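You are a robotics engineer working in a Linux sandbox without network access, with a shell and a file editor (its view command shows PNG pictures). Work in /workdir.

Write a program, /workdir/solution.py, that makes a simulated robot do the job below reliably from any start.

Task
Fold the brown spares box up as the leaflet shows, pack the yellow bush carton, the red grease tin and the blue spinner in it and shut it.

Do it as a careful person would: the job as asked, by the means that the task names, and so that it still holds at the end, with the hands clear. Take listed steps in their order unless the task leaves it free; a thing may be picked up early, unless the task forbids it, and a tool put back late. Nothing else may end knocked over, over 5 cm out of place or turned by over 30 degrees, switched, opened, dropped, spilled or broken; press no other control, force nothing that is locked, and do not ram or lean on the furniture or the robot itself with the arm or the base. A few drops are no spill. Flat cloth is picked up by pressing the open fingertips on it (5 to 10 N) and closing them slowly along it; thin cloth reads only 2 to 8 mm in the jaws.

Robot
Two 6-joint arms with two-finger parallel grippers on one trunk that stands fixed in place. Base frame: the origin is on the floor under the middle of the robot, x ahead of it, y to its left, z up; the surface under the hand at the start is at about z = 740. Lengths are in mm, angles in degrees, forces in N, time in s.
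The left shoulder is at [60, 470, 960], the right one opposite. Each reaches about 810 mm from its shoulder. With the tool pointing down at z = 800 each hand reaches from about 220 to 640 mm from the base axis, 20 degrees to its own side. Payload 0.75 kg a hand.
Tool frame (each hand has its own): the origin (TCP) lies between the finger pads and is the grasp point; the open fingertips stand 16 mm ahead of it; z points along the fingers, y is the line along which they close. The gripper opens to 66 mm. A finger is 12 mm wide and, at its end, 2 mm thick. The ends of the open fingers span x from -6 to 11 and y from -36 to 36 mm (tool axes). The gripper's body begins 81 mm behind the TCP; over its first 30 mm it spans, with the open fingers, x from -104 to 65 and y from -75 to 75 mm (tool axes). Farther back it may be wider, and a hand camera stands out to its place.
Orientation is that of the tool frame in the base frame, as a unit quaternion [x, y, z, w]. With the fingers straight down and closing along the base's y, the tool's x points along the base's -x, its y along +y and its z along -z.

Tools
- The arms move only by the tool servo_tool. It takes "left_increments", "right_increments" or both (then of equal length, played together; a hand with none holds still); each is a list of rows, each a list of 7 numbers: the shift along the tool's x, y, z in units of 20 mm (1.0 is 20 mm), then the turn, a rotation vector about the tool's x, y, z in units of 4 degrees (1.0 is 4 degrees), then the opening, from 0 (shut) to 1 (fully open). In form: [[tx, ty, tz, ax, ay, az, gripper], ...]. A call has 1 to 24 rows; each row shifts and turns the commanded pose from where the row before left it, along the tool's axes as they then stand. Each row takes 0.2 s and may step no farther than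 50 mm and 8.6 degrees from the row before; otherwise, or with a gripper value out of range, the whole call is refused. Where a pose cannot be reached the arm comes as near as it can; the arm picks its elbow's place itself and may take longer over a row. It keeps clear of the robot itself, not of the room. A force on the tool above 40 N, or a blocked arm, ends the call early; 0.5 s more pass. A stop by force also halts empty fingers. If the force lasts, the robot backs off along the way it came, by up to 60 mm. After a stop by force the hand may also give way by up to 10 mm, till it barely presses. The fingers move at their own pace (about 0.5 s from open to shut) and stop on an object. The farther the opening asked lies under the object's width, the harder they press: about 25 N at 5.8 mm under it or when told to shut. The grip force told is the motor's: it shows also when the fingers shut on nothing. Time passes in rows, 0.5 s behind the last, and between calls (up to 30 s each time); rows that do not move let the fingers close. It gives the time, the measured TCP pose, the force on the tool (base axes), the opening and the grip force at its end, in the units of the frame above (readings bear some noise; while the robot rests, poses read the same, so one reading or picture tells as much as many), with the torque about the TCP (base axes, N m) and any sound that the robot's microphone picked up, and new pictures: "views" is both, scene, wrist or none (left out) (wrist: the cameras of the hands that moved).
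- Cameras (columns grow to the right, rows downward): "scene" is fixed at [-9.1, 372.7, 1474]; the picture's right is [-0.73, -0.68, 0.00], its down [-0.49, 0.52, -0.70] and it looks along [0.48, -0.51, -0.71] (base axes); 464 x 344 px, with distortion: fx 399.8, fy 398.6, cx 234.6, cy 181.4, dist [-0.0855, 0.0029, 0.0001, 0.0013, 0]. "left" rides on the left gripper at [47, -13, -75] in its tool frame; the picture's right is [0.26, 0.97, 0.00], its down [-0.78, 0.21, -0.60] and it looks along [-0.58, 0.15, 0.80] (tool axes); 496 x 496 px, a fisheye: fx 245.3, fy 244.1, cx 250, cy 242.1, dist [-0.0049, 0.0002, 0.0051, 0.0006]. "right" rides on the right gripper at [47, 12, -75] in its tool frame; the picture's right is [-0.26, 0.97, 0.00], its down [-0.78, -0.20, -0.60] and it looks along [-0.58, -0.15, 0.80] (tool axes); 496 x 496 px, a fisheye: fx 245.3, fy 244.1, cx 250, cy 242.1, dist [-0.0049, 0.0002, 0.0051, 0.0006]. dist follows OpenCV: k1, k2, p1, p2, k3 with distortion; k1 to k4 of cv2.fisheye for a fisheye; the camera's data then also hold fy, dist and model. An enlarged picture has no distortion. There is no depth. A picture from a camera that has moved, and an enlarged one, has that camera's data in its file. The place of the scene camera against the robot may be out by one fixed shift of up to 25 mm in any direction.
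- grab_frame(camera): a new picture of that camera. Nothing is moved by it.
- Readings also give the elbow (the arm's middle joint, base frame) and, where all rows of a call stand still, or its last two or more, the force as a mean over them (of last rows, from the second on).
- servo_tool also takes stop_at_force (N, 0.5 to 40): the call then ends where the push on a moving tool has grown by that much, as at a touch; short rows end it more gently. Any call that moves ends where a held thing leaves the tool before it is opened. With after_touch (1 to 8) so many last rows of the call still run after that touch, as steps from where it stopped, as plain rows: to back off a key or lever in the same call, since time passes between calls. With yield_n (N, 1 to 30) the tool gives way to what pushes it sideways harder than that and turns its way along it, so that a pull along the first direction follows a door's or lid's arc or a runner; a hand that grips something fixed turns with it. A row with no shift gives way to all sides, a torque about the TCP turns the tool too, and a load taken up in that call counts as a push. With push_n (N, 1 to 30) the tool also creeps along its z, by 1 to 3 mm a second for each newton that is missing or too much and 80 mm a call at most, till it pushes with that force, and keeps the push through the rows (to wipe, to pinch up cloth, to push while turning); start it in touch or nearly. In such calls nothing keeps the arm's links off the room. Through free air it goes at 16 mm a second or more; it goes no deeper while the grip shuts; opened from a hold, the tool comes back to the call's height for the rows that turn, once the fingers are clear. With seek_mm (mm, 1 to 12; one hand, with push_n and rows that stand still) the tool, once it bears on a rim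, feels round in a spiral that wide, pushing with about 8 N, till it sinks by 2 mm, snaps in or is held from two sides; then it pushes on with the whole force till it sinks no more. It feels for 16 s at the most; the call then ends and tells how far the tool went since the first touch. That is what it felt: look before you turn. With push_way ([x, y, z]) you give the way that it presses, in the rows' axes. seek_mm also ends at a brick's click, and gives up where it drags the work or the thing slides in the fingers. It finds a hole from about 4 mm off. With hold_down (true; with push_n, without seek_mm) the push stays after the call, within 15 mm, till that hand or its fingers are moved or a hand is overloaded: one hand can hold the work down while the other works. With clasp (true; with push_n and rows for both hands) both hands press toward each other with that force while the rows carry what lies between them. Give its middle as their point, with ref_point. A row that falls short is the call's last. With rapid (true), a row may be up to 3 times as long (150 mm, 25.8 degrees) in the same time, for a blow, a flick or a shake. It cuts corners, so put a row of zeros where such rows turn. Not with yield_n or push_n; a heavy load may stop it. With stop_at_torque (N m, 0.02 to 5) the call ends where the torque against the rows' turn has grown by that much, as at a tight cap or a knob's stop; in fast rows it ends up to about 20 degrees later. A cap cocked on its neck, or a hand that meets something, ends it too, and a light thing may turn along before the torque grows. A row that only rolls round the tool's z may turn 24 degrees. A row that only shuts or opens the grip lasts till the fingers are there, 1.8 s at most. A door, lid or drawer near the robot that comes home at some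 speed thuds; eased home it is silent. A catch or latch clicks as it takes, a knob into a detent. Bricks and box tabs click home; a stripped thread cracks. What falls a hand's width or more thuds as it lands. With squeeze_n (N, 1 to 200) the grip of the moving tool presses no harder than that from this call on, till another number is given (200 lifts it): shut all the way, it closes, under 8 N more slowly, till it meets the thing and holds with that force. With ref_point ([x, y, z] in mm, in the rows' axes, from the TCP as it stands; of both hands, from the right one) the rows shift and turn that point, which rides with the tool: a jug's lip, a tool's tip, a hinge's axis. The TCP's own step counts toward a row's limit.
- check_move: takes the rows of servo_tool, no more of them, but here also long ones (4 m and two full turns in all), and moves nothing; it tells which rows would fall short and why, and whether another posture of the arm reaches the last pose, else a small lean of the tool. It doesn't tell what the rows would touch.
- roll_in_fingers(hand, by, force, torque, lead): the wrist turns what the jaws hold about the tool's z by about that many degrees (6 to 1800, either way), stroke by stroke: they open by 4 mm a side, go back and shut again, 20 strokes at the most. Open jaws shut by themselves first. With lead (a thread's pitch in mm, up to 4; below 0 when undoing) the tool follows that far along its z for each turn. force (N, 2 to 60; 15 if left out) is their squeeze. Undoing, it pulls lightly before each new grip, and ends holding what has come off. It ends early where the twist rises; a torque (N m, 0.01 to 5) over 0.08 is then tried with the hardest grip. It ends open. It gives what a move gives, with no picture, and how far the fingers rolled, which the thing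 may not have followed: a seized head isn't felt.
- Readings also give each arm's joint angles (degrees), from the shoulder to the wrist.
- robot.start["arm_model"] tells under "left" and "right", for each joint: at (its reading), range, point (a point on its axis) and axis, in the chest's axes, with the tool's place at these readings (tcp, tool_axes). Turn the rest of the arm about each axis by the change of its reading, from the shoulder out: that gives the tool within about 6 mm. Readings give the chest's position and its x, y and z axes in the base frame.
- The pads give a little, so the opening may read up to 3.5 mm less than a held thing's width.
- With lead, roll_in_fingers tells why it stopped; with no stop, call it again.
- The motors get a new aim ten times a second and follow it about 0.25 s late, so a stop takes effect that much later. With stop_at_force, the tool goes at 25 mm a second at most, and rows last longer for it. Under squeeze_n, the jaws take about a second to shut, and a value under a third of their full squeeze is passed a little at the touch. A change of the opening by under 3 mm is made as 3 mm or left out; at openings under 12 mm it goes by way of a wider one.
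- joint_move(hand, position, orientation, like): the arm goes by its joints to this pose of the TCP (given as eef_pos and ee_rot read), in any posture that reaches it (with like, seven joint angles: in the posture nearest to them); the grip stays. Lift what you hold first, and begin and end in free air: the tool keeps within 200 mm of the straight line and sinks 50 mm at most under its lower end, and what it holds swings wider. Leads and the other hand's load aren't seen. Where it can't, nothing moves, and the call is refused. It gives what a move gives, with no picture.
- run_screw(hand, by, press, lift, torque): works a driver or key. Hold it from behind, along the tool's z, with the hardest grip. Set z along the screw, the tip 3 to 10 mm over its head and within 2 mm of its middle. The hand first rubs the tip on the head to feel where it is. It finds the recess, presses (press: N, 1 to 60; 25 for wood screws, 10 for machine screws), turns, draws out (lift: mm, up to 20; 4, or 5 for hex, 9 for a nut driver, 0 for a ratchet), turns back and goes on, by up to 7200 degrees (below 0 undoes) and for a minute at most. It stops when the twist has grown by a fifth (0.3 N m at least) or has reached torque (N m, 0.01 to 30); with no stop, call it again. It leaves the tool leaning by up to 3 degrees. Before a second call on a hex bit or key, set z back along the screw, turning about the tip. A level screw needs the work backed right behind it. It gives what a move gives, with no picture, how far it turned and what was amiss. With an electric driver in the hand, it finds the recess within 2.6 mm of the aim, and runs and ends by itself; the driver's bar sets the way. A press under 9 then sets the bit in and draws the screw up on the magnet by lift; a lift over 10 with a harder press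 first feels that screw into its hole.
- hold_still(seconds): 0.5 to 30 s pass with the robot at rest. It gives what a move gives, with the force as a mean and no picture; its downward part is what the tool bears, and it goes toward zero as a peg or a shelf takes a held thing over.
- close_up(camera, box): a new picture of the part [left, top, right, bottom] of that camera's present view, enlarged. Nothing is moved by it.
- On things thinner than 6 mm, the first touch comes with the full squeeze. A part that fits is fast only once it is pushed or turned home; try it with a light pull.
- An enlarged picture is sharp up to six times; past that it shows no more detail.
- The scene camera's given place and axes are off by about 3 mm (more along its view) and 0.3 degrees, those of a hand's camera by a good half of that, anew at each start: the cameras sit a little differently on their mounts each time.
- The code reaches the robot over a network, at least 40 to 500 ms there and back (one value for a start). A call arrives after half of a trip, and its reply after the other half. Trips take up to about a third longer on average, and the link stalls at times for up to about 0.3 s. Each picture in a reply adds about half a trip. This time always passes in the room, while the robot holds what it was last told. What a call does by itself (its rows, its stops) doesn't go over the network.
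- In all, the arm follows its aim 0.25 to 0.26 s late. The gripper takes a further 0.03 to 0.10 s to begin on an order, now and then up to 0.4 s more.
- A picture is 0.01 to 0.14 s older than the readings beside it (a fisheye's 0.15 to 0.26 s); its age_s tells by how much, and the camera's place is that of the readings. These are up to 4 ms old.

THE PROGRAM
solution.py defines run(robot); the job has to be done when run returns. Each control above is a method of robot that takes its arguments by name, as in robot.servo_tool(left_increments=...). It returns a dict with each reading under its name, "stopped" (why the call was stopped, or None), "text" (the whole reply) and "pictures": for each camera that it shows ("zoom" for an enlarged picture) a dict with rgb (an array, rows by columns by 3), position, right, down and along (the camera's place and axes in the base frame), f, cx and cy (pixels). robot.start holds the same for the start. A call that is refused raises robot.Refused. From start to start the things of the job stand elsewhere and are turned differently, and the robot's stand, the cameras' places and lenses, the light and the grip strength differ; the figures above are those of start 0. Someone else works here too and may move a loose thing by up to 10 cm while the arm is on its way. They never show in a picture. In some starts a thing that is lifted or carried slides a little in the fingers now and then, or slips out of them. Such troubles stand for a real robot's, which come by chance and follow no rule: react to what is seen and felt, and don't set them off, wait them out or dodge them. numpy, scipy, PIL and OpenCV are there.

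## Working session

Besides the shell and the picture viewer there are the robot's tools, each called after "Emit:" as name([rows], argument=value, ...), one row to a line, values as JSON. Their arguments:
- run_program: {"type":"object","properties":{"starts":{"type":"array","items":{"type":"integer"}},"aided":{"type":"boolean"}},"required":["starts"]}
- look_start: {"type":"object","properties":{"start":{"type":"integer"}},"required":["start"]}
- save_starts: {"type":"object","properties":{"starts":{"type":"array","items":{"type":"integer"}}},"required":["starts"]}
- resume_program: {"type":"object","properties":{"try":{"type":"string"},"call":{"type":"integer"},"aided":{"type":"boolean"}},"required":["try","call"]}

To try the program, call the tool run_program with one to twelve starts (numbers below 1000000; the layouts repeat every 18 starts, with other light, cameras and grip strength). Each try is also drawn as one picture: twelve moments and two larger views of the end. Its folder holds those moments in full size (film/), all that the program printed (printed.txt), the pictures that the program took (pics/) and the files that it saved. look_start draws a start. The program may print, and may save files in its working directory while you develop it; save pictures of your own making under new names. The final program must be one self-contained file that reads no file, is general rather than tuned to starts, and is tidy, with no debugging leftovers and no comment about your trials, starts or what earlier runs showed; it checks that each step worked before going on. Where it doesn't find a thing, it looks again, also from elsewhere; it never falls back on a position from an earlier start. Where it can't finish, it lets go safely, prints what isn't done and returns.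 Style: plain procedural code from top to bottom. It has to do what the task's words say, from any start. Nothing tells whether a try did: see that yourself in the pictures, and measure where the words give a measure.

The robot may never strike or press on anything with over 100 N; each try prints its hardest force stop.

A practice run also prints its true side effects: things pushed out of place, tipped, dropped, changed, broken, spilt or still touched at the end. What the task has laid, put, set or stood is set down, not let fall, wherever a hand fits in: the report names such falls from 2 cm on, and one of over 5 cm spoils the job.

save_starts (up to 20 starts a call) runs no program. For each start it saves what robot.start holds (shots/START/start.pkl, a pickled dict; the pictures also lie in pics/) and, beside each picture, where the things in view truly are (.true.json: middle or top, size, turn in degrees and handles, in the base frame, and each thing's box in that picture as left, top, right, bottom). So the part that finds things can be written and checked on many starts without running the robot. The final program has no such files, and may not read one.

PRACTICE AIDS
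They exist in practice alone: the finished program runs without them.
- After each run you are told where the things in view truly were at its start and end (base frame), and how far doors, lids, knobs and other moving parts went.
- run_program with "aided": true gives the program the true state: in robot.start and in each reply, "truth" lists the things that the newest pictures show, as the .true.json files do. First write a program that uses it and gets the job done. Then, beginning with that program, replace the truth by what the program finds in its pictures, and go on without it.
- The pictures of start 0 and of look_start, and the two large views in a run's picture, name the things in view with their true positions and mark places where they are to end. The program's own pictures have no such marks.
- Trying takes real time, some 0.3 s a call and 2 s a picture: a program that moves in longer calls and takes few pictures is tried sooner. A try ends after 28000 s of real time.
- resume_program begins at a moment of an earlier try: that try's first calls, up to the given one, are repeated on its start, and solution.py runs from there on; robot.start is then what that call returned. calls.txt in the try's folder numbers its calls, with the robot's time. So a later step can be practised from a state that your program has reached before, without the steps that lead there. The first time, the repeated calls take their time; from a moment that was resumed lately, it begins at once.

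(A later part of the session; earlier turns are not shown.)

```bash
cd /workdir && cat src/b_vision.py src/c_look.py
```

```text
# ---------------------------------------------------------------- the blank

HALF = 1.5
FLUTE = 7.65
FLOOR = BOARD_TOP + HALF
BOARD_SIZE = vec(350, 780, 0)
SIDE_OUTLINE = [(81.5, -83.5), (132.3, -83.5), (132.3, 83.5), (81.5, 83.5)]
EAR_OUTLINE = [(85, 83.5), (130.8, 83.5), (130.8, 123), (120.8, 143), (85, 143)]
WING_OUTLINE = [(77.5, -294.5), (120, -278), (120, -192), (112, -175), (103, -161), (95, -151.5), (86, -146), (77.5, -144.5)]
# the middle lines of the floor's slots and of the cuts beside the ears, on the far half
SLIT_LINES = [[(27, 79.9), (63, 79.9)], [(83.9, 92), (83.9, 137)], [(83.25, -88), (83.25, -137)]]


def mirrored(outline, x=-1, y=1):
    return [(x * u, y * v) for u, v in outline][::x * y]


def symmetric(half):
    return half + mirrored(half)


# name: (parent, a point on the crease, the crease's axis, outline), all as they lie in the flat blank
PANELS = {
    'floor': (None, None, None, symmetric([(81.5, -86.5), (81.5, 86.5)])),
    'near side': ('floor', -81.5 * X, Y, mirrored(SIDE_OUTLINE)),
    'far side': ('floor', 81.5 * X, -Y, SIDE_OUTLINE),
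    'near front ear': ('near side', 83.5 * Y, X, mirrored(EAR_OUTLINE)),
    'far front ear': ('far side', 83.5 * Y, X, EAR_OUTLINE),
    'near back ear': ('near side', -83.5 * Y, -X, mirrored(EAR_OUTLINE, -1, -1)),
    'far back ear': ('far side', -83.5 * Y, -X, mirrored(EAR_OUTLINE, 1, -1)),
    'front wall': ('floor', 86.5 * Y, X, symmetric([(81.5, 86.5), (83, 93), (83, 137.8)])),
    'wall top': ('front wall', 137.8 * Y, X, symmetric([(79, 137.8), (79, 144.6)])),
    'inner wall': ('wall top', 144.6 * Y, X,
                   symmetric([(79, 144.6), (76, 193.8), (62, 193.8), (60, 196.8), (30, 196.8), (28, 193.8)])),
    'back wall': ('floor', -86.5 * Y, -X, symmetric([(81.5, -138), (81.5, -86.5)])),
    'lid': ('back wall', -138 * Y, -X, symmetric([(77.5, -301), (77.5, -138)])),
    'near wing': ('lid', -77.5 * X, Y, mirrored(WING_OUTLINE)),
    'far wing': ('lid', 77.5 * X, -Y, WING_OUTLINE),
    'tuck flap': ('lid', -301 * Y, -X, symmetric([(61, -343), (72, -301)])),
}
SIDE = {-1: 'near', 1: 'far'}
EDGE, FLUTES, SLIT = range(3)


def rim_points():
    """Points round every panel and along the slits: their panel, place, direction and kind, and whether they are corners."""
    lines = [(index, pair, EDGE) for index, (_, _, _, loop) in enumerate(PANELS.values()) for pair in zip(loop, loop[1:] + loop[:1])]
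    lines += [(0, mirrored(line, side), SLIT) for line in SLIT_LINES for side in SIDE]
    points = [(index, vec(*start, 0) + vec(*np.subtract(end, start), 0) * share, unit(vec(*np.subtract(end, start), 0)),
               FLUTES if abs(start[0]) > 130 and start[0] == end[0] else kind, share == 0)
              for index, (start, end), kind in lines
              for share in np.linspace(0, 1, int(length(np.subtract(end, start)) / 4) + 1, endpoint=False)]
    return map(np.array, zip(*points))


RIM_PANEL, RIM, RIM_DIRECTION, RIM_KIND, RIM_CORNER = rim_points()


def panel_frames(angles):
    """For each panel, the motion that takes it from the flat blank to where these crease angles put it."""
    frames = {'floor': ROOM}
    for name, (parent, point, axis, _) in list(PANELS.items())[1:]:
        turn = rotation(axis * float(angles[name]))
        frames[name] = compose(frames[parent], (point - turn @ point, turn))
    return frames


def folded(points, panels, angles):
    origins, axes = map(np.array, zip(*panel_frames(angles).values()))
    return origins[panels] + np.einsum('nij,nj->ni', axes[panels], points)


def angles_with(changes):
    return {**BOX['angles'], **changes}


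# ---------------------------------------------------------------- pictures

def project(view, eye, points):
    """Pixels of points, for a pose of the hand given in the same frame as they are."""
    position, axes = compose(eye, view['mount'])
    local = (points - position) @ axes
    radius = np.hypot(local[..., 0], local[..., 1]) + 1e-9
    angle = np.arctan2(radius, local[..., 2])
    square = np.minimum(angle, 1.3) ** 2
    scale = angle * np.polyval([*view['dist'][::-1], 1], square) / radius
    return local[..., :2] * scale[..., None] * [view['f'], view['fy']] + [view['cx'], view['cy']]


def sample(image, pixels):
    grid = np.float32(pixels).reshape(len(pixels), -1, 2)
    return cv2.remap(image, grid[..., 0], grid[..., 1], cv2.INTER_LINEAR).reshape(pixels.shape[:-1] + image.shape[2:])


def block(xs, ys, zs):
    return np.array(np.meshgrid(*[np.linspace(*span, 4) for span in (xs, ys, zs)])).reshape(3, -1).T


def arm_parts(hand, whole):
    """Convex pieces that hold the fingers, or the whole hand and forearm, as points in the base frame."""
    position, axes = as_true(hand, reading(hand))
    half = gap(hand) / 2
    parts = [np.array([(x, side * (half + y), 16 - back) for back, low, high, thick in
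                       ((-1, -5, 12, 3), (40, -21, 18, 20), (62, -31, 23, 27), (90, -31, 27, 30))
                       for x in np.linspace(low, high, 4) for y in (back * 0.06 - 1, thick)]) for side in (-1, 1)]
    if whole:
        parts += [block((-40, 40), (-82, 82), (-135, -60)), block((-118, 75), (-42, 42), (-160, -62)),
                  block((-50, 50), (-50, 50), (-245, -125))]
    parts = [position + part @ axes.T for part in parts]
    if whole:
        points, _ = joint_axes(hand, (position, axes))
        parts += [np.concatenate([point + block(*[(-45, 45)] * 3) for point in pair])
                  for pair in zip(np.linspace(points[3], points[2], 4), np.linspace(points[3], points[2], 4)[1:])]
    return parts


def eye_pose(read, joints, errors):
    """The pose of the hand that agrees with what its camera sees."""
    return compose(true_pose(read, *joints, errors), (errors[9:12], rotation(errors[12:15])))


def picture(hand):
    """A picture of the hand's camera, with the hand's pose and the pixels that no arm covers."""
    wait(0.5)
    shot = call('grab_frame', camera=hand)['pictures'][hand]
    read = reading(hand)
    view = {key: shot[key] for key in ('f', 'fy', 'cx', 'cy', 'dist', 'rgb')}
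    view.update(hand=hand, read=read, eye=eye_pose(read, joint_axes(hand, read), ARM[hand]['errors']),
                mount=within(read, (vec(*shot['position']), np.column_stack([shot[key] for key in ('right', 'down', 'along')]))))
    rows, columns = view['rgb'].shape[:2]
    clear = np.zeros((rows, columns), np.uint8)
    cv2.circle(clear, (int(view['cx']), int(view['cy'])), 258, 1, -1)
    clear[int(rows * 0.85):] = 0
    for each in HANDS:
        for part in arm_parts(each, each != hand):
            pixels = project(view, view['eye'], part)
            pixels = pixels[np.linalg.norm(pixels - [view['cx'], view['cy']], axis=1) < 1.9 * view['f']]
            if len(pixels) > 2:
                cv2.fillConvexPoly(clear, cv2.convexHull(pixels.astype(np.int32)), 0)
    view['clear'] = cv2.erode(clear, np.ones((5, 5), np.uint8), borderValue=0).astype(np.float32)
    return with_tones(view)


def with_tones(view):
    """Adds the pixels' warmth and lightness to a picture, and which of them have the board behind them.

    Till the board's extent is known, plain red serves for warmth, as it does not fall off toward the white leaflet.
    """
    rgb = cv2.GaussianBlur(np.float32(view['rgb'] / ARM[view['hand']].get('white', 1)), (0, 0), 0.6)
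    warmth, board = rgb[..., 0], np.ones_like(view['clear'])
    if BOX['board'] is not None:
        warmth = rgb[..., 0] - rgb[..., 2]
        board = cv2.fillPoly(0 * board, [np.int32(project(view, view['eye'], BOX['board']))], 1)
    return {**view, 'tones': np.dstack([warmth, rgb.mean(2)]), 'board': board}


def from_above(view, eye, image, middle, half_size, scale):
    """An image laid out on the level plane through middle, and the place of its first pixel."""
    corner = middle - vec(*half_size, 0)
    ys, xs = np.mgrid[:int(2 * half_size[1] / scale), :int(2 * half_size[0] / scale)] * scale
    return sample(image, project(view, eye, corner + np.dstack([xs, ys, 0 * xs]))), corner


def cardness(view):
    """About 1 where the picture has the colour of card, -1 where it has not, 0 where an arm hides it."""
    rgb = cv2.GaussianBlur(view['rgb'].astype(np.float32), (0, 0), 1)
    warmth = (rgb[..., 0] - rgb[..., 2]) / (rgb[..., 0] + rgb[..., 2] + 20)
    middle, span = ARM[view['hand']].get('warmth', (0.11, 0.1))
    return np.float32(np.clip((warmth - middle) / span, -1, 1) * view['clear'])


# ---------------------------------------------------------------- seeing the box

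def silhouette(to_pixels, angles, shape):
    mask = np.zeros(shape, np.uint8)
    for layer in (-HALF, 0, HALF):
        pixels = np.round(to_pixels(folded(RIM + layer * Z, RIM_PANEL, angles)) * 16).astype(np.int32)
        for panel in range(len(PANELS)):
            cv2.fillPoly(mask, [pixels[(RIM_PANEL == panel) & (RIM_KIND != SLIT)]], 1, shift=4)
    return mask.astype(np.float32)


def outline(view, eye, angles):
    """The rim points that a picture can show: open slits, the walls' fluted tops, and where the box stands out from the board.

    Gives their panels, their places in the blank, their kinds, their pixels, and the directions across
    and along the rim in the picture.
    """
    middle = folded(RIM, RIM_PANEL, angles)
    direction, normal = (folded(RIM + step, RIM_PANEL, angles) - middle for step in (RIM_DIRECTION, Z))
    face, rays = np.cross(direction, normal), middle - compose(eye, view['mount'])[0]
    rays /= np.linalg.norm(rays, axis=1, keepdims=True)
    aside = np.cross(direction, rays)
    aside *= np.copysign(1 / np.linalg.norm(aside, axis=1), (aside * face).sum(1))[:, None]
    lengthwise = project(view, eye, middle + direction) - project(view, eye, middle)
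    stretch = np.linalg.norm(lengthwise, axis=1)
    covered = (RIM[:, 1] > 83.5) & (angles['wall top'] > 45) | (RIM[:, 1] < -83.5) & (angles['lid'] > 45)
    kinds = np.where((RIM_KIND == FLUTES) & (covered | (-(face * rays).sum(1) * stretch < 0.78)), EDGE, RIM_KIND)
    layer = HALF * np.choose(kinds, [np.sign((aside * normal).sum(1)), -0.5, 1])[:, None]
    edge = middle + layer * normal
    pixels = project(view, eye, edge)
    outward = lengthwise[:, ::-1] * [1, -1]
    outward *= np.copysign(1 / stretch, ((project(view, eye, edge + aside) - pixels) * outward).sum(1))[:, None]
    bare = view['board'] * (1 - silhouette(lambda points: project(view, eye, points), angles, view['clear'].shape))
    stands_out = (sample(bare, pixels + 2 * outward) > 0.5) & (sample(bare, pixels + 3.5 * outward) > 0.5)
    side, ear = (np.where(RIM[:, 0] < 0, angles['near ' + name], angles['far ' + name]) for name in ('side', 'front ear'))
    gaping = np.where(abs(RIM[:, 0]) > 80, side < 5, ear < 30) & (stretch * rays[:, 2] < -0.4)
    keep = ~RIM_CORNER & (stretch > 0.25) & (sample(view['clear'], pixels) > 0.99) & np.choose(kinds, [stands_out, True, gaping])
    return (part[keep] for part in (RIM_PANEL, RIM + layer * Z, kinds, pixels, outward, lengthwise))


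def edge_offsets(view, kinds, pixels, outward, lengthwise, reach):
    """How far along each normal the card's colour ends, the flutes lie or the slit is, and whether that shows clearly."""
    steps = np.arange(-reach - 4.5, reach + 4.6, 0.5)
    lines = pixels[:, None] + outward[:, None] * steps[:, None]
    strips = np.array([sample(view['tones'], lines + lengthwise[:, None] * way) for way in np.linspace(-FLUTE, FLUTE, 9)])
    warmth, light, clear = strips[2:-2, ..., 0].max(0), strips[..., 1], sample(view['clear'], lines)
    brightness = light.mean((0, 2))[:, None]
    fall = (warmth[:, 6:-10] - warmth[:, 10:-6]) / (5 + 0.07 * warmth.max(1, keepdims=True))
    ripple = cv2.GaussianBlur(abs(light[2:] - light[:-2]).mean(0) - abs(light[4:] - light[:-4]).mean(0), (0, 1), 3)
    smooth = cv2.GaussianBlur(light[3:-3].mean(0), (0, 1), 3)
    dip = np.minimum(smooth[:, :-16], smooth[:, 16:]) - smooth[:, 8:-8]
    strength = np.choose(kinds[:, None], [fall, ripple[:, 8:-8] / (0.2 + 0.015 * brightness), dip / (0.07 * brightness + 1)])
    strength *= clear[:, 6:-10] * clear[:, 10:-6] > 0.99
    steps = steps[8:-8]
    best = np.argmax((strength * np.exp(-0.5 * (steps / reach) ** 2))[:, 1:-1], axis=1) + 1
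    before, peak, after = (strength[np.arange(len(pixels)), best + shift] for shift in (-1, 0, 1))
    return steps[best] + 0.5 * np.clip(0.5 * (after - before) / np.maximum(2 * peak - before - after, 1e-3), -1, 1), peak > 1


def fit_box(view, frame, angles, box_spread, hand_spread, angle_spread, reaches):
    """Moves the box, the hand and some creases, each within its spread, till the outline lies on the picture's edges.

    Gives the box's frame and angles, the hand's pose in that frame and its variance, and the counts of
    outline points that are in view and that found their edge.
    """
    eye = within(frame, view['eye'])
    spread = np.r_[np.repeat(box_spread, [2, 1]), np.repeat(hand_spread, 3), 0.3, list(angle_spread.values())]
    change = np.zeros(len(spread))

    def state(values):
        return (within(flat_pose(*values[:3]), shifted(eye, values[3:9])),
                {**angles, **{name: angles[name] + value for name, value in zip(angle_spread, values[10:])}})

    def misses(values):
        pose, bent = state(values)
        return ((project(view, pose, folded(points, panels, bent)) - edges) * outward).sum(1) + values[9] * (kinds == EDGE)

    for reach in reaches:
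        panels, points, kinds, pixels, outward, lengthwise = outline(view, *state(change))
        if len(points) < 20:
            return {'frame': frame, 'angles': angles, 'count': 20, 'found': 0}
        offsets, found = edge_offsets(view, kinds, pixels, outward, lengthwise, reach)
        edges = pixels + outward * offsets[:, None]
        miss = misses(change)
        slopes = np.stack([(misses(change + 0.01 * step) - miss) / 0.01 for step in np.eye(len(change))], axis=1)
        step = np.zeros(len(change))
        for _ in range(5):
            weights = 0.3 * found / (1 + ((miss + slopes @ step) / max(reach / 3, 1.2)) ** 2) ** 2
            variance = np.linalg.inv((slopes.T * weights) @ slopes + np.diag(spread ** -2.0))
            step = -variance @ ((slopes.T * weights) @ miss + change / spread ** 2)
        change += step
    return {'frame': compose(frame, flat_pose(*change[:3])), 'angles': state(change)[1], 'eye': state(change)[0],
            'variance': variance[3:9, 3:9], 'count': len(points), 'found': (found & (abs(misses(change)) < 1.5)).sum()}


def share_found(fit):
    return fit['found'] / max(fit['count'], 50)


def colour_maps(view, eye, middle, half_size, scale):
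    """Where card, where anything else and where dark board shows on a level plane, and the place of the first pixel."""
    colour = cardness(view)
    light = cv2.GaussianBlur(view['tones'][..., 1], (0, 0), 1)
    dark = np.clip(4 - 4 * light / np.median(light[colour > 0.5].tolist() + [150]), 0, 1)
    maps, corner = from_above(view, eye, np.float32(np.maximum(np.dstack([colour, -colour, -colour * dark]), 0)), middle, half_size, scale)
    return cv2.split(maps), corner


def best_match(maps, templates):
    """How well and at which pixel the maps together match their templates best."""
    return cv2.minMaxLoc(sum(cv2.matchTemplate(*pair, cv2.TM_CCORR) for pair in zip(maps, templates)))[1::2]


def search_board(view):
    """The outline of the dark work board under the blank."""
    scale, half_size = 3, vec(240, 450)
    (card, _, board), corner = colour_maps(view, view['eye'], vec(*BOX['frame'][0][:2], BOARD_TOP), half_size + 200, scale)
    blank = silhouette(lambda points: (BOX['frame'][0] + points @ BOX['frame'][1].T - corner)[:, :2] / scale, BOX['angles'], card.shape)
    corners = BOARD_SIZE / 2 * [(1, 1, 0), (-1, 1, 0), (-1, -1, 0), (1, -1, 0), (1, 1, 0)]
    best = (-np.inf,)
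    for yaw in np.arange(-5, 5.1, 0.5):
        inside = np.zeros((2 * half_size[::-1] / scale).astype(int), np.float32)
        cv2.fillPoly(inside, [np.int32(((corners @ rot(Z, yaw).T)[:, :2] + half_size) / scale * 16)], 1, shift=4)
        ring = cv2.dilate(inside, np.ones((11, 11), np.uint8)) - inside
        score, place = best_match((card * (1 - blank), board, blank), (ring - inside, -ring, inside))
        best = max(best, (score, *(corner[:2] + half_size + scale * vec(*place)), yaw))
    corners = (corners - vec(4, 10, 0) * np.sign(corners)) @ rot(Z, best[3]).T + vec(*best[1:3], BOARD_TOP)
    return np.concatenate([np.linspace(*pair, 40) for pair in zip(corners, corners[1:])])


def search_box(view, frame, angles, distance, turn):
    """The box frame, within that distance and turn of the given one, with card inside its silhouette and board round it."""
    scale, half_size = 2.5, vec(260, 420)
    eye = within(frame, view['eye'])
    camera = compose(eye, view['mount'])[0]
    maps, corner = colour_maps(view, eye, -HALF * Z, half_size + distance, scale)
    shape = (2 * half_size[::-1] / scale).astype(int)
    best = (-np.inf,)
    for yaw in np.arange(-turn, turn + 1, 2.5):
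        def to_pixels(points):
            rays = points @ rot(Z, yaw).T - camera
            return ((camera + rays * (camera[2] + HALF) / np.maximum(-rays[:, 2:], 40))[:, :2] + half_size) / scale
        inside = silhouette(to_pixels, angles, shape)
        ring = cv2.dilate(inside, np.ones((13, 13), np.uint8)) - inside
        core = cv2.erode(inside, np.ones((13, 13), np.uint8))
        score, place = best_match(maps, (0.5 * (inside - core - ring), -inside, ring))
        best = max(best, (score, *(corner[:2] + half_size + scale * vec(*place)), yaw))
    return compose(frame, flat_pose(*best[1:]))


LOOK_POSE = {'left': (vec(-10, 70, 150), down(-25)), 'right': (vec(-10, -75, 150), down(25)),
             'near side': (vec(-10, -75, 150), down(25)), 'far side': (vec(85, -70, 110), down(15, 90)),
             'lid': (vec(-10, -250, 300), down(20))}
REST_POSE = {'left': (vec(320, 330, 1000), down()), 'right': (vec(330, -380, 1050), down())}


def rest(hand):
    travel(hand, *REST_POSE[hand], frame=ROOM)


def in_reach(hand, position, axes):
    """The nearest place toward the hand's resting place at which this pose of the box frame is easy to take."""
    goal = within(BOX['frame'], REST_POSE[hand])[0]
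    for share in np.arange(0, 1, 0.04):
        place = position + (goal - position) * [share, share, 0]
        if strain(hand, compose(BOX['frame'], (place, axes))) == 0:
            break
    return place, axes


def best_fit(view, frame, expected, box_spread, reaches):
    """The best fit to a picture; the creases just moved are tried at their expected angles and part of the way there."""
    before = BOX['angles']
    spread = {name: 5 if name in expected else 0.8 for name in before if name in expected or before[name]}
    moved = any(abs(goal - before[name]) > 8 for name, goal in expected.items())
    fits = [fit_box(view, frame, angles_with({name: before[name] + share * (goal - before[name]) for name, goal in expected.items()}),
                    box_spread, (0.4, 0.12), spread, reaches) for share in ((1, 0.8, 0.6, 0.4, 0.2, 0) if moved else (1,))]
    return max(fits, key=lambda fit: 1.5 * fit['found'] - fit['count'] + 8 * (fit is fits[0]))


def measure(view, expected):
    """Brings the box's frame and angles up to date by a picture. Tells whether the box was made out in it."""
    fit = best_fit(view, BOX['frame'], expected, (4, 1.2), (12, 8, 6, 4, 3, 2, 2))
    if share_found(fit) < 0.95:
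        frame = search_box(view, BOX['frame'], angles_with(expected), 170, 25)
        wide = best_fit(view, frame, expected, (10, 3), (14, 10, 7, 5, 3, 2, 2))
        if share_found(wide) > max(share_found(fit) + 0.03, 0.84):
            fit = wide
    if share_found(fit) < 0.72:
        return False
    BOX.update(frame=fit['frame'], angles=fit['angles'])
    return True


def expect(angles):
    """Notes the angles at which the creases about to be moved should come to rest, for the next look."""
    BOX['expected'].update(angles)


def look(hand, viewpoint=None):
    """Measures where the box is and how its creases stand. Gives the picture."""
    position, axes = LOOK_POSE[viewpoint or ('lid' if hand == 'right' and BOX['lid is up'] else hand)]
    for offset in ((0, 0, 0), (25, 0, 50), (-25, 0, 100)):
        travel(hand, *in_reach(hand, position + offset, axes), OPEN)
        view = picture(hand)
        if measure(view, BOX['expected']):
            BOX['expected'] = {}
            return view
    raise Trouble('the box could not be made out')


def angle(name):
    return BOX['angles'][name]


# ---------------------------------------------------------------- learning the arms' errors from the flat blank

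FIRST_SIGHTS = {
    'right': [((-20, -50, 170), down(10)), ((0, 0, 120), down(30, 90)), ((0, -20, 110), down(50)),
              ((-40, 0, 130), rot(Y, -30) @ down(0, 45)), ((-30, -50, 110), rot(Y, 25) @ down(0, -60))],
    'left': [((-20, 130, 200), down(-25)), ((0, 130, 140), down(-20, -90)), ((0, 130, 130), down(-50)),
             ((-30, 150, 150), rot(Y, -25) @ down(-15, -45)), ((-20, 150, 150), rot(Y, 20) @ down(-20, -45))]}
SECOND_SIGHTS = {
    'right': [LOOK_POSE['lid'], ((-20, -260, 110), down(45)), ((-70, -20, 100), down(8, -90)),
              ((0, -120, 120), rot(Y, 25) @ down(0, -45)), ((-50, -100, 120), rot(Y, -30) @ down(0, 45)),
              ((50, -40, 110), down(22, 90)), ((0, -40, 90), down(45)), LOOK_POSE['right']],
    'left': [((0, 50, 90), down(-45)), ((30, 20, 110), down(-22, 90)), ((0, 130, 120), rot(Y, 20) @ down(0, 30)),
             ((0, 90, 100), down()), ((-50, 60, 110), down(-10, -90)),
             ((-30, 100, 120), rot(Y, -30) @ down(0, -45)), LOOK_POSE['left']]}
OVERVIEWS = [vec(400, -170, 1040), vec(450, -280, 1040), vec(360, -60, 1040)]
SIGHTS, TOUCHES, PLACES = [], [], []


def sight_blank(view, distance, turn):
    """The fit of the hand's pose against the flat blank, or None; the blank is sought within that distance and turn."""
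    frame = search_box(view, BOX['frame'], BOX['angles'], distance, turn) if distance else BOX['frame']
    fit = fit_box(view, frame, BOX['angles'], (0.01, 0.01), (30, 6) if distance else (5, 1.5), {},
                  (24, 18, 12, 8, 6, 4, 3, 2, 2)[0 if distance else 2:])
    return fit if share_found(fit) > 0.6 else None


def learn_colours(view, fit):
    """Notes how the card and the grey board look to this hand's camera."""
    inside = silhouette(lambda points: project(view, fit['eye'], points), BOX['angles'], view['clear'].shape)
    ring = cv2.dilate(inside, np.ones((15, 15), np.uint8)) - cv2.dilate(inside, np.ones((5, 5), np.uint8))
    card, board = (np.median(view['rgb'][part * view['clear'] > 0], axis=0) for part in (inside, ring * (cardness(view) < 0)))
    warm, cold = ((colour[0] - colour[2]) / (colour[0] + colour[2] + 20) for colour in (card, board))
    ARM[view['hand']].update(warmth=((warm + cold) / 2, (warm - cold) / 3), white=board / board.mean())


def find_blank():
    for position in OVERVIEWS:
        travel('right', position, down(), OPEN, ROOM)
        view = picture('right')
        fit = sight_blank(view, 250, 40)
        if fit:
            learn_colours(view, fit)
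            BOX['frame'] = fit['frame']
            return view
    raise Trouble('the flat blank was not found')


def solve_errors():
    """Fits the errors of both arms and the blank's places to all sights and touches. Gives each sight's misfit."""
    def unpack(values):
        return dict(zip(HANDS, values[:2 * len(ERROR_SPREAD)].reshape(2, -1))), values[2 * len(ERROR_SPREAD):].reshape(-1, 3)

    def misfits(values):
        errors, places = unpack(values)
        return np.concatenate(
            [weights @ difference(within(flat_pose(*places[place], FLOOR), eye_pose(read, joints, errors[hand])), eye)
             for hand, read, joints, eye, weights, place in SIGHTS] +
            [[(compose(true_pose(read, *joints, errors[hand]), (TIP, np.eye(3)))[0][2] - FLOOR - HALF) / 0.3]
             for hand, read, joints in TOUCHES] + [errors[hand] / ERROR_SPREAD for hand in HANDS])

    fit = least_squares(misfits, np.concatenate([ARM[hand]['errors'] for hand in HANDS] + PLACES), loss='soft_l1', f_scale=2)
    errors, PLACES[:] = unpack(fit.x)
    for hand in HANDS:
        ARM[hand]['errors'] = errors[hand]
    BOX['frame'] = flat_pose(*PLACES[-1], FLOOR)
    return np.sqrt((fit.fun[:6 * len(SIGHTS)].reshape(-1, 6) ** 2).mean(1))


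def note_sight(view, fit):
    weights = np.linalg.cholesky(np.linalg.inv(fit['variance'] + np.diag(np.repeat([0.5, 0.15], 3) ** 2))).T
    SIGHTS.append((view['hand'], view['read'], joint_axes(view['hand'], view['read']), fit['eye'], weights, len(PLACES) - 1))


def calibrate(sights, doubt):
    """Shows the blank, whose place is known within doubt, to both hands from several sides, and fits the arms' errors."""
    earlier = len(SIGHTS)
    PLACES.append(vec(*BOX['frame'][0][:2], heading(BOX['frame'][1])))
    try:
        for hand, poses in sights.items():
            for position, axes in poses:
                travel(hand, *in_reach(hand, vec(*position), axes), OPEN)
                view = picture(hand)
                fit = sight_blank(view, doubt, 15)
                if fit:
                    note_sight(view, fit)
                    if 'white' not in ARM[hand]:
                        learn_colours(view, fit)
            rest(hand)
            need(sum(sight[0] == hand for sight in SIGHTS[earlier:]) >= 3, 'a hand did not make out the blank')
        need(np.sort(solve_errors()[earlier:])[-2] < 5, 'the sights of the blank do not agree')
    except Trouble:
        del SIGHTS[earlier:], PLACES[-1]
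        raise


def feel_height(hand, spots):
    """Presses on the flat blank, to learn how low the fingertips truly are."""
    spot = min((vec(*spot, HALF) for spot in spots), key=lambda spot: strain(hand, compose(BOX['frame'], (spot, down()))))
    press(hand, spot, down(), 14)
    TOUCHES.append((hand, reading(hand), joint_axes(hand, reading(hand))))
    lift_off(hand)
    rest(hand)
    solve_errors()


def get_bearings():
    rest('left')
    view = find_blank()
    calibrate(FIRST_SIGHTS, 70)
    view['eye'] = eye_pose(view['read'], joint_axes('right', view['read']), ARM['right']['errors'])
    BOX['board'] = search_board(view)
    feel_height('right', [(0, -30), (0, -200), (0, 50)])
    BOX['goal'] = complex(min(388, BOX['frame'][0][0] + 26), 0)
```

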